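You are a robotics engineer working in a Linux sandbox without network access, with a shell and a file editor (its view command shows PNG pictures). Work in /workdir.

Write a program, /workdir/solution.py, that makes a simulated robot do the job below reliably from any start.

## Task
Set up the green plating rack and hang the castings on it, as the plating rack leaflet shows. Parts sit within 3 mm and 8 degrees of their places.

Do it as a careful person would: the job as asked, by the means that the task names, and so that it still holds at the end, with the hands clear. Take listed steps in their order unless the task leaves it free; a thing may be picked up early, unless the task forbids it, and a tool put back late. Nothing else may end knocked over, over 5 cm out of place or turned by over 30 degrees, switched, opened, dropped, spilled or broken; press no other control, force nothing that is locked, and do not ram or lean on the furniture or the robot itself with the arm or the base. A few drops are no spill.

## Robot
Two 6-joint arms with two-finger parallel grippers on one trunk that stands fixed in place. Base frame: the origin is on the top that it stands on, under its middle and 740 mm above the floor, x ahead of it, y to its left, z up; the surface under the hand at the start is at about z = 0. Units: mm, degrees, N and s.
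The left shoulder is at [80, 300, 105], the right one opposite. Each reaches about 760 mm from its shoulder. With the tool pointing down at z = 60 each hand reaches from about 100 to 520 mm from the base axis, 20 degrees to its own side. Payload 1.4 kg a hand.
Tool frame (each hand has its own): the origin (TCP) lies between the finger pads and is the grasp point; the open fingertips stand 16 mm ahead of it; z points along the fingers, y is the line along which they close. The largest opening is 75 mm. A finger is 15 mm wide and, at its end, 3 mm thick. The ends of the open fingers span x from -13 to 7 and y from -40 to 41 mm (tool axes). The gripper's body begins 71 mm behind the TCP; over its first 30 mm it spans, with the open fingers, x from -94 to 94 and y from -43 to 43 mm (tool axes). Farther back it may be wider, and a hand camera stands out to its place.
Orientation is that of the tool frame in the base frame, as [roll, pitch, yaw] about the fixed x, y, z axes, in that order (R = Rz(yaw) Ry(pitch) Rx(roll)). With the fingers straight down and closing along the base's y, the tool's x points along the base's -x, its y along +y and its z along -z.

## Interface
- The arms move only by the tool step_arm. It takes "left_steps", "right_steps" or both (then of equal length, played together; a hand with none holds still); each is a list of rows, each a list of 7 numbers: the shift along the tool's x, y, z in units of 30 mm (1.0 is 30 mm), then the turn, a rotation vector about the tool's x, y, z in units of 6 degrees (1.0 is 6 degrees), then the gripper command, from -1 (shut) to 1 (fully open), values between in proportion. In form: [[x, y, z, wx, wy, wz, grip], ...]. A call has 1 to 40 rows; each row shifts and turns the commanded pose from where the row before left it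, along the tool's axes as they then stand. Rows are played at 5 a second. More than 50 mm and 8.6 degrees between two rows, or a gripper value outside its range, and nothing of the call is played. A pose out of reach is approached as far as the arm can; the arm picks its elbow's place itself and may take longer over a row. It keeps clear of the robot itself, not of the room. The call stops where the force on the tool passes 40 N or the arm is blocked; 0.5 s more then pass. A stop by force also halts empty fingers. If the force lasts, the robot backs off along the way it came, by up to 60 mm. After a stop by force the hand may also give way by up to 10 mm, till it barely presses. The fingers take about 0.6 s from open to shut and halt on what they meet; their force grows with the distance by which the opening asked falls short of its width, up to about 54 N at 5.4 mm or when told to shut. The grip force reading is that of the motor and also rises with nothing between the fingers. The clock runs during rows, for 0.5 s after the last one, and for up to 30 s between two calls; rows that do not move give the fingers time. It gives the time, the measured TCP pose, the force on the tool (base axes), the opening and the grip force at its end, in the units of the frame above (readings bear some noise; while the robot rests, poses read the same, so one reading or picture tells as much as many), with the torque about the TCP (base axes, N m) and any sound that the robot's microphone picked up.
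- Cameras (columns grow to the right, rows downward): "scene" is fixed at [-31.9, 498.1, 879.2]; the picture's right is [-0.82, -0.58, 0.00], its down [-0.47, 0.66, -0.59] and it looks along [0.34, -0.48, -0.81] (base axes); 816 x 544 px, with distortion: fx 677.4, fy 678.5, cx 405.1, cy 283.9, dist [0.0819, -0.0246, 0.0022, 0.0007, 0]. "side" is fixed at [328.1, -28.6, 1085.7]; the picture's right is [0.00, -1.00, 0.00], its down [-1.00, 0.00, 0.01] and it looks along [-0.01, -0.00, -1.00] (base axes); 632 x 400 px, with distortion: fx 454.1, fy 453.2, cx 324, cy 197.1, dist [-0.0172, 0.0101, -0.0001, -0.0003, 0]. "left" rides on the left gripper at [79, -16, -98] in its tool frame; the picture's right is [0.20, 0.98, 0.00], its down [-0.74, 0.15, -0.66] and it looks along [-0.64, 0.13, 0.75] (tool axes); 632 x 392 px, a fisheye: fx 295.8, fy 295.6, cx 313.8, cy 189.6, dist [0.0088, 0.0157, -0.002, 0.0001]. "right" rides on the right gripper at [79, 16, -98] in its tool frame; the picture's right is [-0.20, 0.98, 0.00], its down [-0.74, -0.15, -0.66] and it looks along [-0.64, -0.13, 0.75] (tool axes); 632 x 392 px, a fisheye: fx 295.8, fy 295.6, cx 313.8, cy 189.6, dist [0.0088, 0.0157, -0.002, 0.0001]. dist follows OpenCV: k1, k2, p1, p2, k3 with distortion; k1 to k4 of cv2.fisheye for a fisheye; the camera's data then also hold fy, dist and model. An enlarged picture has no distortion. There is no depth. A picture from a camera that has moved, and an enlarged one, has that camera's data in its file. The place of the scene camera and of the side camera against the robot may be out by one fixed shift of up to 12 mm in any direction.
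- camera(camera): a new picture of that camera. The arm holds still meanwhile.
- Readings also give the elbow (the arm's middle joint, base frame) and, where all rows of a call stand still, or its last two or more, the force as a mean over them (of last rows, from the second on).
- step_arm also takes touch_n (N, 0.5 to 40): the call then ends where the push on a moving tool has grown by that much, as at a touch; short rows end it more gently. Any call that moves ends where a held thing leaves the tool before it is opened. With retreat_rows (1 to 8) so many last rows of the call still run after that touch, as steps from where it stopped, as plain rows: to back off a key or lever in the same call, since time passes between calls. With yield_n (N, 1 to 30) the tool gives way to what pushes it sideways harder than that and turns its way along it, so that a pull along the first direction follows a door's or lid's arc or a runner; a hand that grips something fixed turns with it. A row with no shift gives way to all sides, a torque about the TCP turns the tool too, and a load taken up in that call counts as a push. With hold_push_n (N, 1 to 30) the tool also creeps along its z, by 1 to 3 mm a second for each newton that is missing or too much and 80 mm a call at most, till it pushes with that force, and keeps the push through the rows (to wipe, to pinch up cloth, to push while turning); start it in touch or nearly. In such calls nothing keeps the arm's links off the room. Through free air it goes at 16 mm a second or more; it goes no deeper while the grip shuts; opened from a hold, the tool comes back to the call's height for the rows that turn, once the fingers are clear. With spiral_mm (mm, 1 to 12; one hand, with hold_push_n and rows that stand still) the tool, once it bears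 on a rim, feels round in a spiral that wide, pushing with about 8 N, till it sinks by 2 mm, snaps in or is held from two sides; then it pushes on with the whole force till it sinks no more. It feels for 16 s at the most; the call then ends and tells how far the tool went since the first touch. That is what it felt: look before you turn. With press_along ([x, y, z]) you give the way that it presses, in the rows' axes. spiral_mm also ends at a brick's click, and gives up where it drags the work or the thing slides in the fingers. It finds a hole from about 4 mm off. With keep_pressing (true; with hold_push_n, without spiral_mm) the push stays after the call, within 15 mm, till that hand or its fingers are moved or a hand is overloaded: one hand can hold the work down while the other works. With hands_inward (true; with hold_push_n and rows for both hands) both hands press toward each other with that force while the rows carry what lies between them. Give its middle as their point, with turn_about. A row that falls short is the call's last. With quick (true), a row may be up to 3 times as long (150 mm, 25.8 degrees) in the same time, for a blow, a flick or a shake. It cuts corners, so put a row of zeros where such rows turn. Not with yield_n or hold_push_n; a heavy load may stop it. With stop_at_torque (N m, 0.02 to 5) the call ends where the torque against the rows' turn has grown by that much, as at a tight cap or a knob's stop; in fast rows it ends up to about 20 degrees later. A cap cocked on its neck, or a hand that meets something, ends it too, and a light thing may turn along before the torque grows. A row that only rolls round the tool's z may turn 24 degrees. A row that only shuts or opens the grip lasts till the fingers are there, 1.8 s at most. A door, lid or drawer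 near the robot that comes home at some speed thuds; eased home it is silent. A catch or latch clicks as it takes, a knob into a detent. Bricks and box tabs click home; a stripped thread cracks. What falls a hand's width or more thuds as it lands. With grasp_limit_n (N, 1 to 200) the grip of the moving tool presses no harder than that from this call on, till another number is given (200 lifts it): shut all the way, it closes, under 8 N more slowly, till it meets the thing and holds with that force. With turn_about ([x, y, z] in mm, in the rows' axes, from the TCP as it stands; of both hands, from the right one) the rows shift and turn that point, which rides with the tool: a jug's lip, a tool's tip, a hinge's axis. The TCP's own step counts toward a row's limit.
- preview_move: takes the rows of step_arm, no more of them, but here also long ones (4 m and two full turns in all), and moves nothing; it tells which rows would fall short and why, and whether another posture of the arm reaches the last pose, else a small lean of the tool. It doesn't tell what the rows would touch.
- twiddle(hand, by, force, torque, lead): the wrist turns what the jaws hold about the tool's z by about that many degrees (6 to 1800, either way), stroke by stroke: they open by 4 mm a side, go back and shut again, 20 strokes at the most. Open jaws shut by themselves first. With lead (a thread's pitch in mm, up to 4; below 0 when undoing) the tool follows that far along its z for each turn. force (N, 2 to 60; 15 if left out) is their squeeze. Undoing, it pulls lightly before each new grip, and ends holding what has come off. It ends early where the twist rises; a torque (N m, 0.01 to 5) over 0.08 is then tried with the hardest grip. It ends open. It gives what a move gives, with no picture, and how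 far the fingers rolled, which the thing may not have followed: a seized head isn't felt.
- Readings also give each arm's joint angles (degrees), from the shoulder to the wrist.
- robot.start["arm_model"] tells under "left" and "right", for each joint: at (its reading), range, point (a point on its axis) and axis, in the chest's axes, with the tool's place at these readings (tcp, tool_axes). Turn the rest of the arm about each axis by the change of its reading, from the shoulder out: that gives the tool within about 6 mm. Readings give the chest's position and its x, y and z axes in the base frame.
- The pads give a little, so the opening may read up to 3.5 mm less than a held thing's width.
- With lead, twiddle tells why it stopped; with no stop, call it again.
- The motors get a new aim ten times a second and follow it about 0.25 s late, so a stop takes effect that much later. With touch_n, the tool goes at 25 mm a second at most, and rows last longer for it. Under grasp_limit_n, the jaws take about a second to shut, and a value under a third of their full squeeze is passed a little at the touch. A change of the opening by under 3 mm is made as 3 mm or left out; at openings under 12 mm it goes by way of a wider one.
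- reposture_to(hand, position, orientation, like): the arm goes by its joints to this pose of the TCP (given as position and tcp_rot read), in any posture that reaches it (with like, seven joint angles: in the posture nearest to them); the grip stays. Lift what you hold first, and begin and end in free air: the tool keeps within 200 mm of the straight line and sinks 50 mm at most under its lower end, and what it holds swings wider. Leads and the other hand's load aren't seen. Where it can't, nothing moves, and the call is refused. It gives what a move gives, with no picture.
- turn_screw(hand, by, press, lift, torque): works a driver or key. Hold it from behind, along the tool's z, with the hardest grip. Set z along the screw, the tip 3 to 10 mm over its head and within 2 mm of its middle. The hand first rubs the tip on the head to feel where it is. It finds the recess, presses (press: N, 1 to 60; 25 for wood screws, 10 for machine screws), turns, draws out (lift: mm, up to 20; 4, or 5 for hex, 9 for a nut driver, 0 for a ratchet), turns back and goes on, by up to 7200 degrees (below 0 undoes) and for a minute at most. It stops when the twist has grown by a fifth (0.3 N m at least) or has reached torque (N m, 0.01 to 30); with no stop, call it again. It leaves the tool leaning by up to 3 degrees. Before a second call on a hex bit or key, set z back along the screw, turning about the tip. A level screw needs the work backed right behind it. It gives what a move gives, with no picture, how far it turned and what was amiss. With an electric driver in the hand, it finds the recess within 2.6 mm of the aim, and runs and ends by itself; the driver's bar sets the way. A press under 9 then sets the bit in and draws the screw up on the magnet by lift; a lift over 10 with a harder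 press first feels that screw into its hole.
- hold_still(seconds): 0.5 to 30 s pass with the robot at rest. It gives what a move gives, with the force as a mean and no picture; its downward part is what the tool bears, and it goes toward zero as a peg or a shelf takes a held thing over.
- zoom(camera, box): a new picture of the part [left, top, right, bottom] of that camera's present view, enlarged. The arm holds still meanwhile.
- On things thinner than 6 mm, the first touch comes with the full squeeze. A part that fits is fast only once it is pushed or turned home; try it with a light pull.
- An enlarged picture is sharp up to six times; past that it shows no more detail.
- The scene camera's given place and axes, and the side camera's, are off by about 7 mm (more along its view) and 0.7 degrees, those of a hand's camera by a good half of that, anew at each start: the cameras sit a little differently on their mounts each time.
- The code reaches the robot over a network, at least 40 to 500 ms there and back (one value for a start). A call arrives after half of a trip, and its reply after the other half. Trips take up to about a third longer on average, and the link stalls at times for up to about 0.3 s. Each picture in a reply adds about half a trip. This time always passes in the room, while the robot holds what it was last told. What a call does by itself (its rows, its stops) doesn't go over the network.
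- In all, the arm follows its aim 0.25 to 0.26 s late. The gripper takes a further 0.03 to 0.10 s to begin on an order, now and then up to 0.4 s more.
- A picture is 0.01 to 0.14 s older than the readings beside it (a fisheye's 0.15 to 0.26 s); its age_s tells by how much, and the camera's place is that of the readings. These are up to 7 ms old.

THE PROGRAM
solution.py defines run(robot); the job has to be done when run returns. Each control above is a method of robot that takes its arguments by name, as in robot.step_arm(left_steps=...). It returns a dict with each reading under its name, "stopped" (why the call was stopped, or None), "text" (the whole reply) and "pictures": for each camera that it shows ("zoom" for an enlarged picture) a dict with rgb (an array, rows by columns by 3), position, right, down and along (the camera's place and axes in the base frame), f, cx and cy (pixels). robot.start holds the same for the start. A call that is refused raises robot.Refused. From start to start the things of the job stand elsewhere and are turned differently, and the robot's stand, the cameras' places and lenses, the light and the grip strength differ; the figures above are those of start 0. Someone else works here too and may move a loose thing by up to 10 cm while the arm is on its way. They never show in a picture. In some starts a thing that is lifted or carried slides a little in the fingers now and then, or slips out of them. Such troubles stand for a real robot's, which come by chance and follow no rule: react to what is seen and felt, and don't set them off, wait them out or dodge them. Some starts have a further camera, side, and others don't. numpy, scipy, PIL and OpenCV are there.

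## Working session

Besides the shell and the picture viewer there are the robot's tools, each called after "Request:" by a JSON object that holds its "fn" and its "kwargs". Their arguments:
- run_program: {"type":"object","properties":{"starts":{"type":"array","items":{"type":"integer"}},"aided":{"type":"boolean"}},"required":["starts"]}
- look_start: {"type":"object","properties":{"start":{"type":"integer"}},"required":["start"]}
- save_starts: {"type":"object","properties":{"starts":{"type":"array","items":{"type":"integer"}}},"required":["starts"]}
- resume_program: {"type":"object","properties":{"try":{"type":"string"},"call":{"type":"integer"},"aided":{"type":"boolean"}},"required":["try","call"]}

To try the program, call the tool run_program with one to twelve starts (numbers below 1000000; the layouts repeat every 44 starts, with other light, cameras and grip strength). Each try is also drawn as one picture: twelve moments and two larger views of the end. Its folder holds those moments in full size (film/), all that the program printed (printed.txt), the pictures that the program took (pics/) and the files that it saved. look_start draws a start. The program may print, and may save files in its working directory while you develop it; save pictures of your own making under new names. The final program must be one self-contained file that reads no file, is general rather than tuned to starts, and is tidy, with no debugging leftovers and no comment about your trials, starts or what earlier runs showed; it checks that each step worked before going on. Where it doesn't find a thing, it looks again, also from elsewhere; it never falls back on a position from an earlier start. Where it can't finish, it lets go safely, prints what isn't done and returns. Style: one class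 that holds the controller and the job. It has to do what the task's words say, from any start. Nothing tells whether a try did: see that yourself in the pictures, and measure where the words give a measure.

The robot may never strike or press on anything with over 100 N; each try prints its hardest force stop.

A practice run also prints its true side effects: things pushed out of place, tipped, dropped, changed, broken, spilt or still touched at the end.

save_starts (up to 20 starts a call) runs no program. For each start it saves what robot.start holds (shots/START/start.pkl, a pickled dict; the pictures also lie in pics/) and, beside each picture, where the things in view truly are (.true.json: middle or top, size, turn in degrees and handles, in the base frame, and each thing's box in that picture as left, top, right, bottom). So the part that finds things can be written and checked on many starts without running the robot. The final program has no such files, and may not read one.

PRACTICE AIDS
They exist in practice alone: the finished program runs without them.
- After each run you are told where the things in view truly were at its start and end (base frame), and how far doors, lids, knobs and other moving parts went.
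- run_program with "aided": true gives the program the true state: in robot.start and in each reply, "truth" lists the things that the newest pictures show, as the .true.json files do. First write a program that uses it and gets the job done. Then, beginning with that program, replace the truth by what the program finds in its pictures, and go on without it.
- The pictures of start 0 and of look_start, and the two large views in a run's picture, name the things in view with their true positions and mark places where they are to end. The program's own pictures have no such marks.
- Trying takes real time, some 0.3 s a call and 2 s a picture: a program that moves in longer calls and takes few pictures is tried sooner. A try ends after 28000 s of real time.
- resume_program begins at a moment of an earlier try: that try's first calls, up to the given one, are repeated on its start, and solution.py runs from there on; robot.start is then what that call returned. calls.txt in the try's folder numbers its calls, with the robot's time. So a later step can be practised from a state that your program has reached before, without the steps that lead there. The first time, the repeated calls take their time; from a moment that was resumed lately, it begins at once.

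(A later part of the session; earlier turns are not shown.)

Request:
{"fn": "run_program", "kwargs": {"starts": [10,13,15,16,17,18,19,20], "aided": true}}

```text
start 10: the program ran to its end; ended at 1275 s after 623 calls; force stops 0; side effects: none; picture: runs/029_start10/film.png
truly, at the start (base frame, mm): plating rack frame middle [350.0, 65.0, 108.0], turned -90.0 degrees; pronged bar middle [302.0, 224.0, 9.0], turned -1.0 degrees; pronged bar middle [350.0, 270.0, 9.0], turned 0.0 degrees; pronged bar middle [313.0, 334.0, 9.0], turned 8.0 degrees; cast ring middle [120.0, -165.0, 12.0], turned 135.0 degrees; cast ring middle [246.0, -258.0, 12.0], turned -162.0 degrees; cast ring middle [220.0, -101.0, 12.0], turned -114.0 degrees; cast ring middle [325.0, -290.0, 12.0], turned 76.0 degrees; cast medium hoop middle [332.0, -159.0, 20.0], turned -98.0 degrees; cast medium hoop middle [371.0, -165.0, 20.0], turned -98.0 degrees; cast medium hoop middle [411.0, -170.0, 20.0], turned -98.0 degrees; cast medium hoop middle [451.0, -176.0, 20.0], turned -98.0 degrees; cast large hoop middle [340.0, -104.0, 23.0], turned -98.0 degrees; cast large hoop middle [379.0, -109.0, 23.0], turned -98.0 degrees; cast large hoop middle [419.0, -115.0, 23.0], turned -98.0 degrees; cast large hoop middle [458.0, -120.0, 23.0], turned -98.0 degrees
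truly, at the end (base frame, mm): plating rack frame middle [401.0, 72.0, 108.0], turned -90.0 degrees; pronged bar middle [375.0, 73.0, 121.0], turned -90.0 degrees; pronged bar middle [330.0, 73.0, 71.0], turned -90.0 degrees; pronged bar middle [420.0, 73.0, 171.0], turned -90.0 degrees; cast ring middle [418.0, 151.0, 155.0], turned -90.0 degrees; cast ring middle [418.0, -5.0, 155.0], turned -91.0 degrees; cast ring middle [419.0, 99.0, 155.0], turned -90.0 degrees; cast ring middle [418.0, 47.0, 155.0], turned 89.0 degrees; cast medium hoop middle [375.0, 151.0, 102.0], turned -90.0 degrees; cast medium hoop middle [375.0, 99.0, 101.0], turned -90.0 degrees; cast medium hoop middle [374.0, 47.0, 101.0], turned -90.0 degrees; cast medium hoop middle [374.0, -5.0, 102.0], turned -91.0 degrees; cast large hoop middle [329.0, 151.0, 48.0], turned -89.0 degrees; cast large hoop middle [328.0, 48.0, 48.0], turned -90.0 degrees; cast large hoop middle [327.0, -4.0, 48.0], turned -91.0 degrees; cast large hoop middle [328.0, 99.0, 48.0], turned -90.0 degrees
b0.9/1 b0.5/0 b0.6/1 r0.7/1 r0.9/0 r0.9/0 r0.6/1 m1.9/1 m1.8/1 m0.6/1 m1.0/1 l1.0/2 l1.3/2 l0.6/2 l1.2/1 h1.5/2 h1.3/3

start 13: the program ran to its end; ended at 1458 s after 618 calls; force stops 0; side effects: none; picture: runs/029_start13/film.png
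truly, at the start (base frame, mm): plating rack frame middle [390.0, 40.0, 108.0], turned -90.0 degrees; pronged bar middle [381.0, 210.0, 9.0], turned -4.0 degrees; pronged bar middle [309.0, 270.0, 9.0], turned -1.0 degrees; pronged bar middle [311.0, 342.0, 9.0], turned 9.0 degrees; cast ring middle [379.0, -356.0, 12.0], turned 168.0 degrees; cast ring middle [278.0, 57.0, 12.0], turned -22.0 degrees; cast ring middle [96.0, 10.0, 12.0], turned -81.0 degrees; cast ring middle [303.0, -248.0, 12.0], turned 55.0 degrees; cast medium hoop middle [340.0, -197.0, 20.0], turned -93.0 degrees; cast medium hoop middle [380.0, -199.0, 20.0], turned -93.0 degrees; cast medium hoop middle [420.0, -201.0, 20.0], turned -93.0 degrees; cast medium hoop middle [460.0, -203.0, 20.0], turned -93.0 degrees; cast large hoop middle [342.0, -141.0, 23.0], turned -93.0 degrees; cast large hoop middle [382.0, -143.0, 23.0], turned -93.0 degrees; cast large hoop middle [422.0, -145.0, 23.0], turned -93.0 degrees; cast large hoop middle [462.0, -147.0, 23.0], turned -93.0 degrees
truly, at the end (base frame, mm): plating rack frame middle [419.0, 48.0, 108.0], turned -89.0 degrees; pronged bar middle [348.0, 49.0, 71.0], turned -89.0 degrees; pronged bar middle [438.0, 49.0, 171.0], turned -89.0 degrees; pronged bar middle [393.0, 49.0, 121.0], turned -89.0 degrees; cast ring middle [435.0, 22.0, 155.0], turned 90.0 degrees; cast ring middle [438.0, -29.0, 155.0], turned -92.0 degrees; cast ring middle [437.0, 127.0, 155.0], turned 91.0 degrees; cast ring middle [436.0, 75.0, 155.0], turned 91.0 degrees; cast medium hoop middle [391.0, 75.0, 101.0], turned -89.0 degrees; cast medium hoop middle [391.0, 127.0, 102.0], turned -87.0 degrees; cast medium hoop middle [391.0, 23.0, 101.0], turned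 -89.0 degrees; cast medium hoop middle [392.0, -29.0, 101.0], turned -90.0 degrees; cast large hoop middle [345.0, 127.0, 48.0], turned -88.0 degrees; cast large hoop middle [347.0, -29.0, 48.0], turned -91.0 degrees; cast large hoop middle [345.0, 74.0, 48.0], turned -89.0 degrees; cast large hoop middle [347.0, 22.0, 49.0], turned -89.0 degrees
b1.1/0 b0.7/2 b0.3/1 r1.9/2 r0.3/2 r0.6/1 r1.4/0 m1.1/2 m1.0/1 m0.9/1 m0.8/2 l0.8/2 l1.1/1 l0.7/1 l1.4/2 h1.5/3 h1.4/2

start 15: the program ran to its end; ended at 1758 s after 860 calls; force stops 0; side effects: none; picture: runs/029_start15/film.png
truly, at the start (base frame, mm): plating rack frame middle [390.0, 46.0, 108.0], turned -90.0 degrees; pronged bar middle [391.0, 206.0, 9.0], turned -2.0 degrees; pronged bar middle [374.0, 285.0, 9.0], turned -4.0 degrees; pronged bar middle [512.0, 365.0, 9.0], turned -172.0 degrees; cast ring middle [197.0, -152.0, 12.0], turned 4.0 degrees; cast ring middle [272.0, -12.0, 12.0], turned -139.0 degrees; cast ring middle [372.0, -338.0, 12.0], turned 58.0 degrees; cast ring middle [466.0, -251.0, 12.0], turned -175.0 degrees; cast medium hoop middle [290.0, -197.0, 20.0], turned -90.0 degrees; cast medium hoop middle [330.0, -197.0, 20.0], turned -90.0 degrees; cast medium hoop middle [370.0, -197.0, 20.0], turned -90.0 degrees; cast medium hoop middle [410.0, -197.0, 20.0], turned -90.0 degrees; cast large hoop middle [290.0, -141.0, 23.0], turned -90.0 degrees; cast large hoop middle [330.0, -141.0, 23.0], turned -90.0 degrees; cast large hoop middle [370.0, -141.0, 23.0], turned -90.0 degrees; cast large hoop middle [410.0, -141.0, 23.0], turned -90.0 degrees
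truly, at the end (base frame, mm): plating rack frame middle [415.0, 2.0, 108.0], turned -71.0 degrees; pronged bar middle [390.0, -6.0, 121.0], turned -71.0 degrees; pronged bar middle [348.0, -22.0, 71.0], turned -71.0 degrees; pronged bar middle [432.0, 9.0, 171.0], turned -71.0 degrees; cast ring middle [405.0, 82.0, 155.0], turned -69.0 degrees; cast ring middle [456.0, -65.0, 155.0], turned -86.0 degrees; cast ring middle [423.0, 33.0, 155.0], turned 100.0 degrees; cast ring middle [439.0, -16.0, 155.0], turned 110.0 degrees; cast medium hoop middle [362.0, 68.0, 101.0], turned -71.0 degrees; cast medium hoop middle [379.0, 18.0, 101.0], turned -71.0 degrees; cast medium hoop middle [396.0, -31.0, 101.0], turned -71.0 degrees; cast medium hoop middle [414.0, -80.0, 101.0], turned -72.0 degrees; cast large hoop middle [321.0, 51.0, 48.0], turned -70.0 degrees; cast large hoop middle [372.0, -96.0, 48.0], turned -72.0 degrees; cast large hoop middle [337.0, 2.0, 48.0], turned -73.0 degrees; cast large hoop middle [355.0, -47.0, 48.0], turned -74.0 degrees
b0.9/0 b0.6/1 b2.1/2 r1.0/0 r0.9/1 r0.8/1 r0.8/1 m0.8/1 m1.0/1 m1.0/1 m1.1/1 l0.7/2 l0.9/1 l1.0/1 l0.7/1 h1.5/3 h1.4/3

start 16: the program ran to its end; ended at 1416 s after 611 calls; force stops 0; side effects: none; picture: runs/029_start16/film.png
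truly, at the start (base frame, mm): plating rack frame middle [390.0, 40.0, 108.0], turned -90.0 degrees; pronged bar middle [230.0, 204.0, 9.0], turned 0.0 degrees; pronged bar middle [309.0, 288.0, 9.0], turned -1.0 degrees; pronged bar middle [410.0, 351.0, 9.0], turned 172.0 degrees; cast ring middle [160.0, -48.0, 12.0], turned -150.0 degrees; cast ring middle [465.0, -129.0, 12.0], turned 75.0 degrees; cast ring middle [483.0, -225.0, 12.0], turned 118.0 degrees; cast ring middle [315.0, -290.0, 12.0], turned 31.0 degrees; cast medium hoop middle [290.0, -197.0, 20.0], turned -90.0 degrees; cast medium hoop middle [330.0, -197.0, 20.0], turned -90.0 degrees; cast medium hoop middle [370.0, -197.0, 20.0], turned -90.0 degrees; cast medium hoop middle [410.0, -197.0, 20.0], turned -90.0 degrees; cast large hoop middle [290.0, -141.0, 23.0], turned -90.0 degrees; cast large hoop middle [330.0, -141.0, 23.0], turned -90.0 degrees; cast large hoop middle [370.0, -141.0, 23.0], turned -90.0 degrees; cast large hoop middle [410.0, -141.0, 23.0], turned -90.0 degrees
truly, at the end (base frame, mm): plating rack frame middle [390.0, 40.0, 108.0], turned -90.0 degrees; pronged bar middle [319.0, 41.0, 71.0], turned -90.0 degrees; pronged bar middle [364.0, 41.0, 121.0], turned -90.0 degrees; pronged bar middle [409.0, 40.0, 171.0], turned -90.0 degrees; cast ring middle [408.0, 119.0, 155.0], turned -90.0 degrees; cast ring middle [407.0, -38.0, 155.0], turned 89.0 degrees; cast ring middle [407.0, 14.0, 155.0], turned 90.0 degrees; cast ring middle [407.0, 67.0, 155.0], turned 90.0 degrees; cast medium hoop middle [361.0, 67.0, 101.0], turned -89.0 degrees; cast medium hoop middle [362.0, 119.0, 101.0], turned -89.0 degrees; cast medium hoop middle [362.0, 15.0, 101.0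], turned -90.0 degrees; cast medium hoop middle [361.0, -37.0, 101.0], turned -91.0 degrees; cast large hoop middle [317.0, 119.0, 48.0], turned -89.0 degrees; cast large hoop middle [317.0, -37.0, 48.0], turned -91.0 degrees; cast large hoop middle [317.0, 66.0, 48.0], turned -90.0 degrees; cast large hoop middle [317.0, 15.0, 48.0], turned -90.0 degrees
b1.0/1 b0.3/1 b0.2/2 r1.1/1 r1.0/1 r0.3/1 r0.3/1 m0.6/0 m0.6/1 m0.5/1 m1.2/1 l0.5/1 l1.2/2 l0.6/1 l0.8/1 h1.6/2 h1.4/3

start 17: the program ran to its end; ended at 1487 s after 651 calls; force stops 0; side effects: none; picture: runs/029_start17/film.png
truly, at the start (base frame, mm): plating rack frame middle [379.0, 45.0, 108.0], turned -82.0 degrees; pronged bar middle [355.0, 222.0, 9.0], turned -1.0 degrees; pronged bar middle [344.0, 280.0, 9.0], turned 7.0 degrees; pronged bar middle [383.0, 359.0, 9.0], turned 10.0 degrees; cast ring middle [435.0, -319.0, 12.0], turned -16.0 degrees; cast ring middle [113.0, -61.0, 12.0], turned 75.0 degrees; cast ring middle [116.0, 53.0, 12.0], turned -159.0 degrees; cast ring middle [148.0, -186.0, 12.0], turned -123.0 degrees; cast medium hoop middle [315.0, -189.0, 20.0], turned -91.0 degrees; cast medium hoop middle [355.0, -189.0, 20.0], turned -91.0 degrees; cast medium hoop middle [395.0, -190.0, 20.0], turned -91.0 degrees; cast medium hoop middle [435.0, -190.0, 20.0], turned -91.0 degrees; cast large hoop middle [316.0, -133.0, 23.0], turned -91.0 degrees; cast large hoop middle [356.0, -133.0, 23.0], turned -91.0 degrees; cast large hoop middle [396.0, -134.0, 23.0], turned -91.0 degrees; cast large hoop middle [436.0, -134.0, 23.0], turned -91.0 degrees
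truly, at the end (base frame, mm): plating rack frame middle [379.0, 45.0, 108.0], turned -82.0 degrees; pronged bar middle [352.0, 42.0, 121.0], turned -82.0 degrees; pronged bar middle [308.0, 35.0, 71.0], turned -82.0 degrees; pronged bar middle [397.0, 48.0, 171.0], turned -82.0 degrees; cast ring middle [400.0, 22.0, 155.0], turned -82.0 degrees; cast ring middle [392.0, 73.0, 155.0], turned -82.0 degrees; cast ring middle [384.0, 125.0, 155.0], turned 98.0 degrees; cast ring middle [406.0, -30.0, 155.0], turned -82.0 degrees; cast medium hoop middle [340.0, 119.0, 101.0], turned -81.0 degrees; cast medium hoop middle [347.0, 67.0, 101.0], turned -82.0 degrees; cast medium hoop middle [355.0, 16.0, 101.0], turned -82.0 degrees; cast medium hoop middle [362.0, -35.0, 101.0], turned -82.0 degrees; cast large hoop middle [294.0, 112.0, 48.0], turned -81.0 degrees; cast large hoop middle [317.0, -42.0, 48.0], turned 100.0 degrees; cast large hoop middle [302.0, 61.0, 48.0], turned 98.0 degrees; cast large hoop middle [311.0, 9.0, 49.0], turned -82.0 degrees
b0.4/1 b0.4/1 b0.4/2 r0.1/1 r0.4/0 r1.0/1 r0.2/1 m0.5/1 m0.8/1 m0.6/1 m0.8/1 l0.7/2 l0.6/2 l0.4/2 l1.5/2 h1.4/2 h1.4/2

start 18: the program ran to its end; ended at 1401 s after 638 calls; force stops 0; side effects: none; picture: runs/029_start18/film.png
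truly, at the start (base frame, mm): plating rack frame middle [392.0, -65.0, 108.0], turned -89.0 degrees; pronged bar middle [191.0, 115.0, 9.0], turned -179.0 degrees; pronged bar middle [354.0, 169.0, 9.0], turned 3.0 degrees; pronged bar middle [307.0, 244.0, 9.0], turned -11.0 degrees; cast ring middle [412.0, -475.0, 12.0], turned -45.0 degrees; cast ring middle [461.0, -416.0, 12.0], turned 52.0 degrees; cast ring middle [280.0, -103.0, 12.0], turned 68.0 degrees; cast ring middle [245.0, -209.0, 12.0], turned 114.0 degrees; cast medium hoop middle [315.0, -294.0, 20.0], turned -94.0 degrees; cast medium hoop middle [355.0, -297.0, 20.0], turned -94.0 degrees; cast medium hoop middle [394.0, -300.0, 20.0], turned -94.0 degrees; cast medium hoop middle [434.0, -303.0, 20.0], turned -94.0 degrees; cast large hoop middle [319.0, -238.0, 23.0], turned -94.0 degrees; cast large hoop middle [359.0, -241.0, 23.0], turned -94.0 degrees; cast large hoop middle [399.0, -244.0, 23.0], turned -94.0 degrees; cast large hoop middle [439.0, -248.0, 23.0], turned -94.0 degrees
truly, at the end (base frame, mm): plating rack frame middle [392.0, -65.0, 108.0], turned -89.0 degrees; pronged bar middle [320.0, -68.0, 71.0], turned -89.0 degrees; pronged bar middle [365.0, -65.0, 121.0], turned -89.0 degrees; pronged bar middle [410.0, -64.0, 171.0], turned -89.0 degrees; cast ring middle [408.0, -38.0, 155.0], turned 87.0 degrees; cast ring middle [410.0, -142.0, 155.0], turned 90.0 degrees; cast ring middle [407.0, 14.0, 155.0], turned 92.0 degrees; cast ring middle [410.0, -90.0, 155.0], turned 94.0 degrees; cast medium hoop middle [366.0, -143.0, 102.0], turned -89.0 degrees; cast medium hoop middle [362.0, 13.0, 101.0], turned -88.0 degrees; cast medium hoop middle [364.0, -39.0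, 101.0], turned -89.0 degrees; cast medium hoop middle [364.0, -91.0, 101.0], turned -89.0 degrees; cast large hoop middle [317.0, 11.0, 48.0], turned -88.0 degrees; cast large hoop middle [318.0, -41.0, 48.0], turned -89.0 degrees; cast large hoop middle [319.0, -93.0, 49.0], turned -89.0 degrees; cast large hoop middle [321.0, -145.0, 49.0], turned -90.0 degrees
b0.9/1 b0.9/1 b1.2/2 r1.2/1 r1.1/0 r1.3/0 r0.6/1 m0.8/1 m1.3/1 m0.9/1 m1.3/1 l0.8/2 l1.6/2 l0.3/2 l0.5/1 h1.5/3 h1.2/3

start 19: the program ran to its end; ended at 1866 s after 1014 calls; force stops 0; side effects: none; picture: runs/029_start19/film.png
truly, at the start (base frame, mm): plating rack frame middle [331.0, 88.0, 108.0], turned -82.0 degrees; pronged bar middle [339.0, 264.0, 9.0], turned -2.0 degrees; pronged bar middle [300.0, 320.0, 9.0], turned 0.0 degrees; pronged bar middle [361.0, 394.0, 9.0], turned 4.0 degrees; cast ring middle [318.0, -253.0, 12.0], turned 149.0 degrees; cast ring middle [429.0, -87.0, 12.0], turned 64.0 degrees; cast ring middle [420.0, -215.0, 12.0], turned 130.0 degrees; cast ring middle [199.0, -256.0, 12.0], turned -94.0 degrees; cast medium hoop middle [240.0, -147.0, 20.0], turned -90.0 degrees; cast medium hoop middle [280.0, -147.0, 20.0], turned -90.0 degrees; cast medium hoop middle [320.0, -147.0, 20.0], turned -90.0 degrees; cast medium hoop middle [360.0, -147.0, 20.0], turned -90.0 degrees; cast large hoop middle [240.0, -91.0, 23.0], turned -90.0 degrees; cast large hoop middle [280.0, -91.0, 23.0], turned -90.0 degrees; cast large hoop middle [320.0, -91.0, 23.0], turned -90.0 degrees; cast large hoop middle [360.0, -91.0, 23.0], turned -90.0 degrees
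truly, at the end (base frame, mm): plating rack frame middle [370.0, 110.0, 108.0], turned -110.0 degrees; pronged bar middle [345.0, 120.0, 121.0], turned -110.0 degrees; pronged bar middle [387.0, 103.0, 171.0], turned -110.0 degrees; pronged bar middle [302.0, 134.0, 71.0], turned -110.0 degrees; cast ring middle [411.0, 177.0, 155.0], turned 71.0 degrees; cast ring middle [376.0, 79.0, 155.0], turned 70.0 degrees; cast ring middle [393.0, 129.0, 155.0], turned 70.0 degrees; cast ring middle [360.0, 30.0, 155.0], turned 70.0 degrees; cast medium hoop middle [318.0, 47.0, 101.0], turned -110.0 degrees; cast medium hoop middle [369.0, 194.0, 101.0], turned -109.0 degrees; cast medium hoop middle [353.0, 145.0, 101.0], turned -110.0 degrees; cast medium hoop middle [335.0, 96.0, 101.0], turned -109.0 degrees; cast large hoop middle [326.0, 208.0, 49.0], turned -107.0 degrees; cast large hoop middle [275.0, 61.0, 49.0], turned -111.0 degrees; cast large hoop middle [309.0, 159.0, 49.0], turned -111.0 degrees; cast large hoop middle [293.0, 109.0, 49.0], turned -111.0 degrees
b0.9/1 b1.5/1 b0.6/0 r1.2/1 r1.2/0 r1.1/0 r- m0.9/1 m1.4/1 m1.3/1 m1.5/0 l0.4/2 l0.8/2 l0.4/1 l2.0/1 h1.5/3 h1.7/4

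start 20: the program ran to its end; ended at 1348 s after 642 calls; force stops 0; side effects: none; picture: runs/029_start20/film.png
truly, at the start (base frame, mm): plating rack frame middle [386.0, 100.0, 108.0], turned -85.0 degrees; pronged bar middle [292.0, 272.0, 9.0], turned 0.0 degrees; pronged bar middle [406.0, 326.0, 9.0], turned -1.0 degrees; pronged bar middle [289.0, 395.0, 9.0], turned 7.0 degrees; cast ring middle [148.0, -107.0, 12.0], turned -19.0 degrees; cast ring middle [152.0, -39.0, 12.0], turned 30.0 degrees; cast ring middle [470.0, -89.0, 12.0], turned -61.0 degrees; cast ring middle [210.0, -75.0, 12.0], turned 96.0 degrees; cast medium hoop middle [282.0, -130.0, 20.0], turned -89.0 degrees; cast medium hoop middle [322.0, -129.0, 20.0], turned -89.0 degrees; cast medium hoop middle [362.0, -128.0, 20.0], turned -89.0 degrees; cast medium hoop middle [402.0, -128.0, 20.0], turned -89.0 degrees; cast large hoop middle [281.0, -74.0, 23.0], turned -89.0 degrees; cast large hoop middle [321.0, -73.0, 23.0], turned -89.0 degrees; cast large hoop middle [361.0, -72.0, 23.0], turned -89.0 degrees; cast large hoop middle [401.0, -72.0, 23.0], turned -89.0 degrees
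truly, at the end (base frame, mm): plating rack frame middle [386.0, 100.0, 108.0], turned -85.0 degrees; pronged bar middle [404.0, 102.0, 171.0], turned -85.0 degrees; pronged bar middle [314.0, 94.0, 71.0], turned -85.0 degrees; pronged bar middle [359.0, 97.0, 121.0], turned -85.0 degrees; cast ring middle [394.0, 180.0, 155.0], turned 95.0 degrees; cast ring middle [401.0, 128.0, 155.0], turned 95.0 degrees; cast ring middle [410.0, 24.0, 155.0], turned -85.0 degrees; cast ring middle [405.0, 76.0, 155.0], turned 96.0 degrees; cast medium hoop middle [351.0, 175.0, 101.0], turned -85.0 degrees; cast medium hoop middle [356.0, 123.0, 102.0], turned -85.0 degrees; cast medium hoop middle [360.0, 71.0, 101.0], turned -85.0 degrees; cast medium hoop middle [365.0, 19.0, 101.0], turned -86.0 degrees; cast large hoop middle [306.0, 172.0, 48.0], turned -83.0 degrees; cast large hoop middle [319.0, 16.0, 48.0], turned -86.0 degrees; cast large hoop middle [310.0, 120.0, 49.0], turned -86.0 degrees; cast large hoop middle [315.0, 68.0, 49.0], turned 107.0 degrees
b0.5/1 b1.2/1 b1.6/2 r0.7/1 r1.4/1 r0.4/1 r0.2/0 m1.1/1 m1.4/1 m0.8/1 m1.1/1 l1.1/3 l0.2/3 l0.2/2 l0.7/2 h1.4/2 h1.3/2
```

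```bash
cd /workdir; for s in 10 13 15 16 17 18 19 20; do echo "== $s"; ./lg.sh 29.$s | grep -E "PRINT|text|BLOCKED|take_out|shift_cast|Error|MOVED" | grep -v '!! [a-z]' | sed -E 's/ F \[.*//; s/PRINT //' | cut -c1-110 | awk '{printf "%s; ",$0}' | cut -c1-1200; echo; done; ./lg.sh 29.15 | grep "REVIEW ring" | tail -4;  ./lg.sh 29.20 | grep "REVIEW large" | tail -4; ./lg.sh 29.19 | grep "REVIEW ring" | head -20
```

```text
== 10
[23] !! RACK MOVED [365.0, 67.0, 108.0] -90.0 0; [24] !! RACK MOVED [401.0, 72.0, 108.0] -90.0 0; [530] BLOCKED [.4 -.4 6.1 .5 -1.8 -.2]; [537] BLOCKED [-.6 -.9 6.2 .3 -1.7 -.7]; 

== 13
[20] !! RACK MOVED [419.0, 48.0, 108.0] -89.0 0; 

== 15
[275] !! RACK MOVED [391.0, 47.0, 108.0] -90.0 0; [339] shift_casting ring; [440] !! RACK MOVED [412.0, 3.0, 108.0] -72.0 0; [441] the medium hoop is not where it was; [525] shift_casting ring; [728] the hook does not go into its seat; [768] BLOCKED [-2.5 .8 1.8 .3 -.3 -.]; [787] !! RACK MOVED [415.0, 2.0, 108.0] -71.0 0; [806] shift_casting ring; [822] shift_casting ring; [837] shift_casting ring; 

== 16

== 17
[1] text reposture_to ['head pan, tilt: [4.7, 54.7]']; [3] text ['head pan, tilt: [4.7, 54.7]']; [4] text reposture_to ['head pan, tilt: [4.7, 54.7]']; [6] text ['head pan, tilt: [4.7, 54.7]']; [9] text ['head pan, tilt: [4.7, 54.7]']; [12] text ['head pan, tilt: [4.7, 54.7]']; [15] text ['head pan, tilt: [4.7, 54.7]']; [18] text ['head pan, tilt: [4.7, 54.7]']; [19] text ['head pan, tilt: [4.7, 54.7]']; [22] text ['head pan, tilt: [4.7, 54.7]']; [24] text ['head pan, tilt: [4.7, 54.7]']; [26] text ['head pan, tilt: [4.7, 54.7]']; [27] text ['head pan, tilt: [4.7, 54.7]']; [30] text ['head pan, tilt: [4.7, 54.7]']; [33] text ['head pan, tilt: [4.7, 54.7]']; [35] text ['head pan, tilt: [4.7, 54.7]'];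 [37] text ['head pan, tilt: [4.7, 54.7]']; [39] text ['head pan, tilt: [4.7, 54.7]']; [40] text ['head pan, tilt: [4.7, 54.7]']; [43] text ['head pan, tilt: [4.7, 54.7]']; [56] text ['head pan, tilt: [4.7, 54.7]']; [57] text reposture_to ['head pan, tilt: [4.7, 54.7]']; [58] text ['head pan, tilt: [4.7, 54.7]']; [59] text ['head pan, tilt: [4.7, 54.7]']; [61] text ['head pan, tilt: [4.7, 54.7]']; [63] text ['head pan, tilt: [4.7, 54.7]']; [64] text ['head pan, tilt: [4.7, 54.7]']; [65] 

== 18
[604] BLOCKED [-.3 -.8 6.4 -.9 -.8 -.6]; 

== 19
[17] !! RACK MOVED [301.0, 87.0, 108.0] -82.0 0; [213] !! RACK MOVED [390.0, 103.0, 122.0] -110.0 11; [213] text ['stopped in row 15 (right hand): the held thing left the tool']; [213] the right arm stopped: stopped in row 15 (right hand): the held thing left the tool; [214] !! RACK MOVED [372.0, 110.0, 109.0] -110.0 1; [215] !! RACK MOVED [370.0, 110.0, 108.0] -110.0 0; [283] the ring has not stayed in its seat; [327] the ring is not where it was; [370] the ring is not where it was; [421] no ring can be taken; [472] the fingers missed the ring; [524] the ring is not where it was; [574] no ring can be taken; [578] shift_casting ring; [597] shift_casting ring; [881] shift_casting large hoop; [1014] not done: a ring is missing from the rack; 

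== 20
[609] BLOCKED [1.2 0 6.9 .7 -1.3 -.]; 

[860] REVIEW ring [-.3 1 .] 0 yaw 0 s0.84 TRUE [0 .9 0 2 29.]
[860] REVIEW ring [.7 .5 -.1] 1 yaw 1 s0.85 TRUE [1.1 .7 0 -9 74.]
[860] REVIEW ring [-.4 .6 -.] 1 yaw 1 s0.83 TRUE [.2 1.2 0 1 15.]
[860] REVIEW ring [.2 .8 .2] 1 yaw -0 s0.79 TRUE [.4 1.3 0 -15 80.]
[536] REVIEW large hoop [1 .4 .1] 3 yaw 0 s1.43 TRUE [0 .7 -.6 2 23.]
[536] REVIEW large hoop [-.2 -.1 -.1] 2 yaw -0 s1.46 TRUE [-.7 .2 -.6 -1 23.]
[536] REVIEW large hoop [-.2 .2 -.] 2 yaw -0 s1.16 TRUE [-.6 .5 .4 -2 16.]
[536] REVIEW large hoop [.7 0 -.2] 2 yaw -0 s1.09 TRUE [-.1 .3 .4 12 77.]
[578] REVIEW ring [7.4 -1 .] 0 yaw -0 s0.77 TRUE [6.3 -.5 0 1 19.]
[578] REVIEW ring [7.4 -1.1 .] 1 yaw -0 s0.75 TRUE [7.1 -.4 0 1 16.]
[578] REVIEW ring [-.3 -1.1 -.1] 1 yaw -0 s0.80 TRUE [-.4 -1.1 0 -1 7.]
[619] REVIEW ring [-.2 -1.2 -.3] 1 yaw 1 s0.81 TRUE [-1 -1 0 1 16.]
[619] REVIEW ring [-.8 -1 -.3] 1 yaw 1 s0.83 TRUE [-1.5 -.3 0 0 13.]
[619] REVIEW ring [0 -1.1 -.2] 0 yaw -0 s0.81 TRUE [-.4 -1.1 0 -1 7.]
```

```bash
cd /workdir && sed -i 's#^grep -vE "text#grep -vE "head pan, tilt: [^a-z]*\\]$|text#' lg.sh; ./w.sh 29.19 200 216 190 | grep -v "identify\|find_tray"; echo; ./w.sh 29.15 430 442 190| grep -v "identify\|find_tray"; echo;  ./w.sh 29.15 272 276 190; echo; ./w.sh 29.15 783 788 190; sed -n 30,130p src/dbg.txt | cut -c1-260
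```

```text
[201] fit#145 rack green .97 n372 [-1.29 3.22 -4.7 .69 .32 .1]
[201] fit#146 rack green .98 n371 [-1.34 3.49 -5 .85 .42 .15]
[202] fit#147 rack green .93 n466 [-.92 -.41 -1.17 -.14 .2 .04]
[202] fit#148 held ring .70 n126 [1.38 -.29 -.68 0 0 .]
[202] fit#149 refit ring .56 n18 [.48 -.1 .14 0 0 .]
[202] seen True [-.4 0 9.9] TRUE [-.8 .1 10 0 8.]
[202] settle 0 [1.6 0 .4 0 .3 -.1] -> [1.6 0 .4 0 .3 -.1] F [-2.4, -6.7, -3.0]
[204] fit#150 rack green .98 n371 [-1.1 3.31 -4.57 .68 .31 .05]
[205] fit#151 rack green .94 n453 [-.48 -.39 -.43 -.1 .1 .01]
[205] fit#152 held ring .70 n100 [-3.41 .67 1.13 .01 .01 -.01]
[205] fit#153 refit ring .75 n24 [-.09 .03 -.08 0 0 .]
[205] seen True [-.6 .6 1.2] TRUE [-1.7 1.2 1 1 8.]
[206] settle 1 [-.3 .1 -3.8 -.6 .3 .1] -> [.2 -.3 -.8 .1 0 -.4] F [1.0, 3.0, -.4]
[207] settle 0 [-.7 -1.3 -1.2 -.1 .2 -.3] -> [-.7 -1.3 -1.2 -.1 .2 -.3] F [1.7, 2.2, .5]
[207] before [-.7 -1.3 -1.2 -.1 .2 -.3] TRUE [-1.9 -.8 1 0 8.]
[208] grip 33.4 33.7 TRUE [-1.8 .2 0 0 15.]
[209] inspect right ring
[210] fit#154 rack green .97 n372 [-.85 2.43 -3.5 .54 .23 .01]
[211] fit#155 rack green .95 n529 [.38 -.67 .16 -.14 .05 .02]
[211] fit#156 at_rack ring .78 n146 [-.86 1.01 -.06 0 0 -.01]
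[211] fit#157 refit ring .90 n69 [-.16 .06 -.15 0 .01 -.03]
[211] plan ring
[211] -> right [429 -88 12.] grasp [0 1 22 127 -127 .] via (array([395., -280., 12.]), 0) 10.5
[211] pick right ring 
[212] travel right
[213] !! RACK MOVED [390.0, 103.0, 122.0] -110.0 11
[213] text ['stopped in row 15 (right hand): the held thing left the tool']
[213] !! travel the right arm stopped: stopped in row 15 (right hand): the held thing left the tool
[213] !! pick the right arm stopped: stopped in row 15 (right hand): the held thing left the tool
[213] PRINT the right arm stopped: stopped in row 15 (right hand): the held thing left the tool
[213] recover
[213] survey
[213] travel left
[214] !! RACK MOVED [372.0, 110.0, 109.0] -110.0 1
[214] travel right
[215] !! RACK MOVED [370.0, 110.0, 108.0] -110.0 0

[430] fit#289 rack green .89 n376 [-.42 .48 -.04 .02 0 .02]
[430] fit#290 held medium hoop .69 n135 [2.12 -.31 -.67 0 0 -.]
[430] fit#291 refit medium hoop .73 n45 [-2.91 .22 .71 0 0 -.01]
[430] seen True [-3 -.5 11.9] TRUE [-2.6 0 12.4 0 .]
[430] settle 0 [-1 -.5 .9 .1 -.1 .1] -> [-1 -.5 .9 .1 -.1 .1] F [-3.1, -3.1, -1.8]
[432] fit#292 rack green .91 n388 [.05 .72 -1.31 .16 .14 .04]
[433] fit#293 rack green .90 n353 [-.34 .2 -.13 -.05 0 .06]
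[433] fit#294 held medium hoop .67 n132 [-1.69 .27 .68 0 .01 -.01]
[433] fit#295 refit medium hoop .85 n47 [-.33 .1 -.08 .01 0 -.01]
[433] seen True [-.4 0 5.9] TRUE [.4 0 6.4 0 1.]
[433] settle 0 [-.1 -.5 .9 .2 -.4 .] -> [-.1 -.5 .9 .2 -.4 .] F [-1.0, .9, 2.1]
[434] settle 0 [-.2 1.2 -.1 .1 .1 .2] -> [-.2 1.2 -.1 .1 .1 .2] F [-1.1, -3.3, .5]
[434] before [-.2 1.2 -.1 .1 .1 .2] TRUE [.4 2 1.4 0 .]
[435] grip 40.0 39.6 TRUE [.4 1 -.6 -1 4.]
[436] inspect right medium hoop
[437] fit#296 rack green .91 n449 [0 .78 -1.29 .17 .15 .05]
[438] fit#297 rack green .90 n442 [-.4 .29 .05 .06 .04 .07]
[438] fit#298 at_rack medium hoop .90 n157 [.47 -1 -1.34 .01 0 .]
[438] fit#299 refit medium hoop .71 n79 [1.22 -.1 -.37 0 0 -.06]
[438] plan medium hoop
[438] -> right [423 -183 20.] grasp [-8 0 9 0 135 .] via False 11.9
[438] pick right medium hoop 
[439] travel right
[440] !! RACK MOVED [412.0, 3.0, 108.0] -72.0 0
[441] fit#300 part medium hoop .04 n100 [421.5 -188.2 19.9 2.6]
[441] fit#301 part medium hoop .16 n80 [411.5 -185.3 20.8 -1.7]
[441] is [416.0, -227.0, 20.0, -96.0, 0]
[441] !! pick the medium hoop is not where it was
[441] PRINT the medium hoop is not where it was
[441] recover
[442] survey
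[442] travel left

[272] grip 0 22.6 
[273] seat_part right ring
[273] travel right
[275] !! RACK MOVED [391.0, 47.0, 108.0] -90.0 0
[276] fit#182 rack green .97 n548 [-.27 1.31 -.25 -.03 .17 .41]
[276] fit#183 held ring .79 n126 [-.61 -.06 -.3 0 0 -.]

[783] inspect right hook
[784] fit#572 rack green .83 n270 [.34 .54 .08 -.03 .03 .11]
[785] fit#573 rack green .90 n429 [.01 -1.37 -.92 -.15 .1 -.05]
[785] fit#574 at_rack hook .85 n149 [.46 .01 -1.17 -.31 3.37 1.47]
[785] fit#575 refit hook .87 n134 [.36 -.21 1.11 -.18 -.09 -1.37]
[785] MISS hook [1.2 -.9 .9] [1.7 20.2] yaw -20 
[785] turn_hook hook
[785] pick right hook 
[786] travel right
[787] !! RACK MOVED [415.0, 2.0, 108.0] -71.0 0
[788] fit#576 rack green .74 n87 [-.34 -.59 -.34 -.14 .07 .13]
    return r
def best_fit(view,shape,guesses,sig,hidden):
    r=_best(view,shape,guesses,sig,hidden);rec(view,shape,r,hidden,guesses,None);return r
def truly(seat):
    if not D.rack or seat.kind=='hook': return ''
    S=frame(*D.rack['centre'][:2],rz=D.rack['yaw']+90)@seat.pose@frame(-11*(seat.kind=='bar'))
    c=[np.r_[apply(inv(S),t['centre']),(t['yaw']-D.rack['yaw']+90)%180-90,t.get('tilt',0)] for t in D.truth if t['name'].endswith(seat.kind)]
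    return 'TRUE '+str(min(c,key=lambda e:norm(e[:3])).round(1)) if c else ''
class Dbg(PlatingRackJob):
    def take_view(s,*a):
        v=super().take_view(*a);v.id=D.n;D.n+=1
        D.obs.append(dict(name=v.name,jpg=cv2.imencode('.jpg',v.rgb,[1,90,cv2.IMWRITE_JPEG_SAMPLING_FACTOR,cv2.IMWRITE_JPEG_SAMPLING_FACTOR_444])[1],f=v.f,centre=v.centre,pose=v.pose,hidden=cv2.imencode('.png',v.hidden)[1],call=D.calls));return v
    def sight_rack(s,arm,*a):
        v=super().sight_rack(arm,*a);D.mv.append(('rack',arm.name,arm.q,arm.aim,arm.play,inv(s.rack.pose)@v.pose,arm.mount));L('  rack',s.errors[-3:],'trim',twist(arm.trim));return v
    def drive(s,arm,path,pace=30.,free=True):
        q0,a0=arm.q,arm.aim;super().drive(arm,path,pace,free);D.mv.append(('drive',arm.name,q0,a0,np.array(path),arm.aim,arm.q,pace,free))
    def settle(s,arm,target,about,tol,*a,**k):
        e=lambda:twist(inv(about)@s.tool_pose(arm)@inv(target)@about);e0=e();c=D.calls;super().settle(arm,target,about,tol,*a,**k);L('  settle',D.calls-c,e0.round(1),'->',e().round(1),'F',D.last[arm.name+'_force'])
    def plan(s,seat):
        p=super().plan(seat)
        if p: L('  ->',p.arm.name,p.thing.pose[:3,3].round(),'grasp',twist(p.grasp.pose).round(),'via',p.via is not None and (p.via[:3,3].round(),round(heading(p.via))),round(p.cost,1))
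        return p
    def inspect(s,arm,seat):
        super().inspect(arm,seat);seat.kind in RADIUS or L('  MISS',seat.kind,(inv(seat.pose)@seat.thing.on_rack)[:3,3].round(1),np.round(s.seat_miss(seat),1),'yaw %.0f'%((heading(seat.thing.on_rack)+90)%180-90),truly(seat))
    def set_grip(s,arm,o): super().set_grip(arm,o);L('  grip',o,arm.opening,truly(D.seat) if o and s.busy and D.near else '')
    def bring(s,arm,p,*a,**k):
        r=super().bring(arm,p,*a,**k);D.near=1;D.lm=(s.held_miss(arm,p).round(1),truly(D.seat))
        if not r: L('  BLOCKED',*D.lm,'F',D.last[arm.name+'_force'])
        return r
    def touch_down(s,arm,t):
        r=super().touch_down(arm,t);L('  TOUCH %.1f'%r,twist(inv(t)@s.tool_pose(arm)).round(1),'F',D.last[arm.name+'_force']);return r
    def let_go(s,arm):
        if D.near: L('  before',*D.lm)
        super().let_go(arm)
    def remeasure(s,t,views):
        r=super().remeasure(t,views);t.sc=r.score
        for v in views: D.fits.append(dict(v=v.id,kind=t.kind,who='review',pose=r.pose,guess=t.pose,cov=None,cam=v.pose.copy(),score=r.score,count=r.count,hidden=cv2.imencode('.png',s.masked_for(v,t))[1]))
        return r
    def review(s):
        super().review()
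        if D.tc<D.calls-2: s.set_grip(s.arms[0],s.arms[0].grip)
        for t in s.seats:
            if t.thing and (t.kind==D.seat.kind or not s.is_done(t)): L('  REVIEW',t.kind,(inv(t.pose)@t.thing.on_rack)[:3,3].round(1),'%.0f'%s.seat_miss(t)[1],'yaw %.0f s%.2f'%((heading(t.thing.on_rack)+90)%180-90,t.thing.sc),truly(t))
    def sight_at_rack(s,arm,t,*a):
        r=super().sight_at_rack(arm,t,*a)
        if arm.held: L('  seen',r,(inv(D.seat.pose)@inv(s.rack.pose)@t.pose)[:3,3].round(1),truly(D.seat))
        return r
    def sight_part(s,arm,t,*a):
        r=super().sight_part(arm,t,*a);c=[x['centre']+[x['yaw'],x.get('tilt',0)] for x in getattr(D,'truth',[]) if x['name'].endswith(t.kind)]
        if c: L('  is',min(c,key=lambda x:norm(x[:3]-t.pose[:3,3])))
        return r
    def correct_arm(s,arm,a,b):
        t=s.tool_pose(arm);super().correct_arm(arm,a,b);L('  CORRECT',arm.name,b.round(),(b-a).round(1),(apply(s.tool_pose(arm)@inv(t),a)-a).round(1))
    def work_on(s,seat):
        D.seat=seat;D.near=0;super().work_on(seat)
    def recover(s):
        D.bad=getattr(D,'bad',0)+1
        if D.bad>MAXBAD or sum(len(a.bumps) for a in s.arms)>4: raise KeyError('enough')
        super().recover()
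    def dump(s):
        st={k:v for k,v in vars(s).items() if k not in('robot','lenses')}
        for v in s.overviews: v.cache={}
        for k in range(0,len(D.obs),200): pickle.dump(D.obs[k:k+200],open(f'obs{k:04d}.pkl','wb'))
        pickle.dump(dict(fits=D.fits,mv=D.mv,st=st,truth=getattr(D,'truth',None)),open('dbg.pkl','wb'))
def traced(name):
    f=getattr(Dbg,name)
    def g(s,*a,**k):
        L(name,*[getattr(x,'name',None) or getattr(x,'kind','') for x in a if isinstance(x,Bag)])
        try: return f(s,*a,**k)
        except Setback as e: L('!!',name,e);raise
    setattr(Dbg,name,g)
for n in('find_rack','calibrate_arm','survey','travel','pick','seat_part','set_down','recover','plan','inspect','turn_hook','take_out','shift_casting','review'):
    if hasattr(Dbg,n): traced(n)
def run(robot):
    if NOSIDE: robot.start['pictures'].pop('side',None)
    j=Dbg(Spy(robot))
    try: main(j)
    except Exception: L(traceback.format_exc());_print(traceback.format_exc()[-90:])
    finally: L('TIME',D.tm);j.dump();sys.stdout.write(' '.join(f'{s.kind[0]}{"%.1f/%.0f"%j.seat_miss(s) if s.thing else "-"}' for s in j.seats))
```

```bash
cd /workdir && cat > a20.py <<'E'
from v import *
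for r,goal,rack in (('29.19',[429,-88],(301,87,8)),('29.15',[423,-183],(391,47,0))):
    D=load(r);j=job(D);j.errors[-3:]=rack;j.carry_along();j.things=[t for t in j.things if t.kind in('frame','bar')];arm=j.arms[1];arm.bumps=[]
    for m in D['mv']:
        if m[0]=='drive' and m[1]=='right' and m[7]>30 and norm(j.tool_pose(arm,m[4][-1])[:2,3]-goal)<25:
            P=[m[2],*m[4]];print(r,np.round(P))
            for a,b in zip(P,P[1:]):
                for q in np.linspace(a,b,9):
                    T=j.tool_pose(arm,q);B=j.body_balls(arm,q,T,40)
                    print(T[:3,3].round(),'rack %.0f clutter %.0f %.0f body %.0f'%(gap_to(SHAPES['frame'],j.rack.pose,B,30.),j.clutter_gap(B,True),j.clutter_gap(B,False),j.body_gap(arm,q)))
            break
E
python3 a20.py; grep -n "gap_at\|self.gap(" src/p*.py | cut -c1-170
```

```text
29.15 [[ 57.  16.  91.  49.  35.  50.]
 [ 57.   9. 109.  49.  35.  50.]
 [ 20.  -3. 128.  16.  13.  17.]]
[338.  34. 131.] rack 30 clutter 99 99 body 152
[333.  26. 124.] rack 30 clutter 94 94 body 152
[329.  17. 117.] rack 30 clutter 89 89 body 146
[324.   9. 111.] rack 30 clutter 83 83 body 139
[319.   0. 104.] rack 30 clutter 78 78 body 133
[313.  -9.  98.] rack 22 clutter 72 72 body 127
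[308. -18.  91.] rack 14 clutter 68 68 body 122
[303. -27.  85.] rack 8 clutter 63 63 body 117
[297. -36.  79.] rack 12 clutter 58 58 body 112
[297. -36.  79.] rack 12 clutter 58 58 body 112
[315. -50.  76.] rack -3 clutter 58 58 body 129
[332. -66.  73.] rack 5 clutter 57 57 body 147
[348. -82.  72.] rack -5 clutter 55 55 body 147
[ 364. -100.   71.] rack -11 clutter 71 71 body 145
[ 378. -119.   71.] rack -8 clutter 94 94 body 142
[ 392. -139.   71.] rack 10 clutter 106 120 body 138
[ 404. -160.   72.] rack 30 clutter 98 122 body 134
[ 415. -183.   74.] rack 30 clutter 90 111 body 130
src/p3.py:348:    def gap_at(self, arm, q, others, cautious):
src/p3.py:354:        return self.gap(balls, others, [arm.held], min(16., self.body_gap(arm, q) + 10 - arm.body_room), cautious)
src/p3.py:360:        end_gaps = [self.gap_at(arm, q, others, cautious) for q in ends]
src/p3.py:372:            return self.gap_at(arm, q, others, cautious) >= needed
src/p3.py:415:        goal = max(postures, key=lambda q: self.gap_at(arm, q, others, True))
src/p3.py:432:        if self.busy is not arm or self.gap_at(idle, idle.q, others, False) < 15:
src/p4.py:213:                        and self.gap(balls, others - [0, 0, 0, 20], enough=45) >= 45:
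src/p5.py:38:                room = self.gap(balls, others, [ignored], room)
src/p5.py:40:                if room < -1.5 and (on_rack or room < -7 or self.gap(balls * [1, 1, 1, .8], others, [ignored], 0.) < -1.5):
src/p5.py:82:                if self.open_table[map_cells(around)].all() and self.gap(around, others, [thing], 0.) >= 0:
src/p5.py:186:            if balls[:, 2].min() < 95 or self.gap(balls, others, [thing], 20., True) < 20:
```

```bash
cd /workdir && grep -n "def gap_to" -A16 src/p1.py; cat > e1.py <<'E'
from ed import *
span('    def gap(self, balls, others','    def route(self','''    def gaps(self, balls, others, ignored=(), enough=10., cautious=False):
        """The distances from these balls to the table, the walls, the clutter, the balls `others` and each thing."""
        sides = (-balls[:, :2] @ self.walls[:, :2].T - self.walls[:, 2]).min(1, initial=1e3) - .6 * balls[:, 3]
        low, high = (balls[:, :3] - balls[:, 3:]).min(0), (balls[:, :3] + balls[:, 3:]).max(0)
        others = others[box_distance(others[:, :3] - (low + high) / 2, (high - low) / 2) < others[:, 3] + enough]
        gaps = [(balls[:, 2] - balls[:, 3]).min(), (sides - balls[:, 3]).min(),
                *(self.clutter_gap(balls, sheer) for sheer in range(1 + cautious)),
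                (cdist(balls[:, :3], others[:, :3]) - balls[:, 3:] - others[:, 3]).min(initial=enough)]
        for thing in self.things:
            shape = SHAPES[thing.kind]
            middle, size = apply(thing.pose, shape.middle), abs(thing.pose[:3, :3]) @ shape.half + 25
            near = (middle + size > low).all() and (middle - size < high).all() and all(thing is not x for x in ignored)
            gaps.append(gap_to(shape, thing.pose, balls, enough) if near else enough)
        return np.minimum(enough, gaps)

    def gap(self, *arguments, **options):
        return self.gaps(*arguments, **options).min()

    def gaps_at(self, arm, q, others, cautious):
        """The same for an arm and its load at the joint readings q, and its hand's distance to the robot's body."""
        tool = self.tool_pose(arm, q)
        balls = self.body_balls(arm, q, tool, max(arm.grip, arm.opening))
        if arm.held:
            load = SHAPES[arm.held.kind].balls
            balls = np.vstack([balls, np.c_[apply(tool @ arm.hold, load[:, :3]), load[:, 3]]])
        return np.r_[self.gaps(balls, others, [arm.held], 16., cautious), min(16., self.body_gap(arm, q) + 10 - arm.body_room)]

''')
rep("end_gaps = [self.gap_at(arm, q, others, cautious) for q in ends]","end_gaps = [self.gaps_at(arm, q, others, cautious) for q in ends]")
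rep('''            needed = min(gap - 2 + norm((q - end) * REACH) / 8 for gap, end in zip(end_gaps, ends))
            needed = min(needed, 13) if cautious else min(needed, 2 + needed / 4, 9)
            return self.gap_at(arm, q, others, cautious) >= needed
''','''            needed = np.min([gaps - 2 + norm((q - end) * REACH) / 8 for gaps, end in zip(end_gaps, ends)], 0)
            needed = np.minimum(needed, 13 if cautious else np.minimum(2 + needed / 4, 9))
            return (self.gaps_at(arm, q, others, cautious) >= needed).all()
''')
rep("key=lambda q: self.gap_at(arm, q, others, True))","key=lambda q: self.gaps_at(arm, q, others, True).min())")
rep("self.gap_at(idle, idle.q, others, False) < 15","self.gaps_at(idle, idle.q, others, False).min() < 15")
E
python3 e1.py; ./w.sh 29.19 274 330 170 | grep -v "identify hook\|find_tray\|rack green\|travel"
```

```text
177:def gap_to(shape, pose, balls, enough):
178-    """The least distance from the balls to a shape, or `enough` where it is more."""
179-    points = (balls[:, :3] - pose[:3, 3]) @ pose[:3, :3]
180-    near = box_distance(points - shape.middle, shape.half) - balls[:, 3] < enough + shape.half.max() / 5
181-    if not near.any():
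182-        return enough
183-    local = points[near] @ shape.box_poses[:, :3, :3].transpose(0, 2, 1) + shape.box_poses[:, None, :3, 3]
184-    sizes = shape.box_sizes[:, None]
185-    return min(enough, (box_distance(local, sizes[..., :3]) - sizes[..., 3] - balls[near, 3]).min())
186-
[276] fit#221 held ring .00 n11 [0 0 0 0 0 .]
[276] fit#222 held ring .00 n11 [0 0 0 0 0 .]
[276] fit#223 held ring .00 n21 [-1.87 -.05 .53 -.04 -1.15 -.26]
[276] fit#224 held ring .47 n17 [1.08 .16 -1.47 .43 1.02 .42]
[276] fit#225 refit ring .78 n36 [-.43 -1.58 3.34 .49 5.15 .78]
[276] seen True [-1 -.9 8.2] TRUE [-1.2 .6 9 0 7.]
[277] settle 1 [-.7 -1.4 3.2 .9 -8.5 -1.2] -> [-.3 -.8 .6 .4 .3 -.4] F [-4.0, -4.3, -3.8]
[279] settle 1 [.1 .1 2.1 .4 -.1 -.2] -> [-.1 -.1 -.7 .1 .2 -.5] F [-3.2, -3.5, -1.2]
[279] before [-.1 -.1 -.7 .1 .2 -.5] TRUE [.7 1.3 2 1 15.]
[280] grip 33.4 33.7 TRUE [1.4 -.6 0 0 8.]
[281] inspect right ring
[283] fit#229 at_rack ring .00 n8 [0 0 0 0 0 .]
[283] fit#230 at_rack ring .00 n8 [0 0 0 0 0 .]
[283] fit#231 at_rack ring .00 n8 [0 0 0 0 0 .]
[283] !! inspect the ring has not stayed in its seat
[283] PRINT the ring has not stayed in its seat
[283] recover
[283] survey
[288] fit#232 check_rack frame v126scene .95 n134 [-.26 -1.59 0 .01 0 -.26]
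[288] fit#233 check_rack frame v127side .95 n435 [-.73 -.62 -.11 0 0 -.31]
[290] fit#243 identify ring v129scene .56 n43 [183.8 237.5 3.3 -132.1]
[291] fit#245 identify ring v130scene .18 n100 [103.9 -83.7 11.7 65.2]
[293] fit#256 identify ring v132side .31 n99 [162.4 217.8 11.6 84.2]
[299] fit#258 identify ring .49 n53 [77.7 -101.1 10.7 65.8]
[300] fit#260 identify ring .29 n75 [86.4 -99.8 12.6 172.6]
[301] fit#262 identify ring .52 n25 [180.9 220.6 11.7 119.5]
[302] fit#264 identify ring .46 n52 [77.8 -100.9 10.7 66.2]
[303] fit#266 identify ring .58 n24 [180.8 220.6 11.7 119.]
[304] fit#268 identify ring .00 n0 [143 209.5 11.7 .]
[312] fit#270 identify ring .00 n0 [197.3 234.8 11.7 .]
[319] fit#272 identify ring .00 n0 [174.4 240.6 11.7 .]
[320] fit#274 identify ring .61 n18 [184.1 225.9 11.8 139.3]
[321] fit#276 identify ring .00 n12 [157.8 209 11.7 15.]
[322] fit#278 identify ring .00 n0 [174 240.6 11.7 .]
[323] fit#280 identify ring .75 n16 [184 226.1 11.8 140.9]
[323] plan ring
[323] -> left [184 226 12.] grasp [0 -5 21 -110 110 30.] via (array([260., 240., 12.]), 30) 7.9
[323] pick left ring 
[327] fit#282 part ring .10 n60 [189.1 221.3 11.6 140.9]
[327] fit#283 part ring .02 n49 [183.8 227.1 11.8 140.8]
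[327] is [401.0, 126.0, 155.0, 71.0, 16]
[327] !! pick the ring is not where it was
[327] PRINT the ring is not where it was
[327] recover
[328] survey
```

```bash
cd /workdir && ./w.sh 29.19 268 275 150 | grep -v "rack green" | head -8; python3 v.py s320 r29.19 224 225 229 280 282
```

```text
[268] fit#209 held ring .89 n46 [.47 .14 -.72 0 0 .]
[269] settle 0 [-1.1 1 -1.1 0 .3 -.1] -> [-1.1 1 -1.1 0 .3 -.1] F [-1.4, .3, 1.9]
[272] fit#213 held ring .37 n19 [-.77 -.04 .43 0 0 .]
[272] fit#214 held ring .37 n19 [-.72 -.05 .39 .08 -.69 .32]
[272] fit#215 held ring .38 n52 [-1.29 .01 .5 .07 -4.23 .67]
[272] fit#216 held ring .69 n35 [.38 .2 -1.05 -.17 8.42 2.74]
[272] fit#217 refit ring .32 n25 [1.53 -1.11 3.17 -.16 .8 .19]
[272] seen True [-.8 1.9 10.1] TRUE [-.6 1.9 12 1 2.]
```

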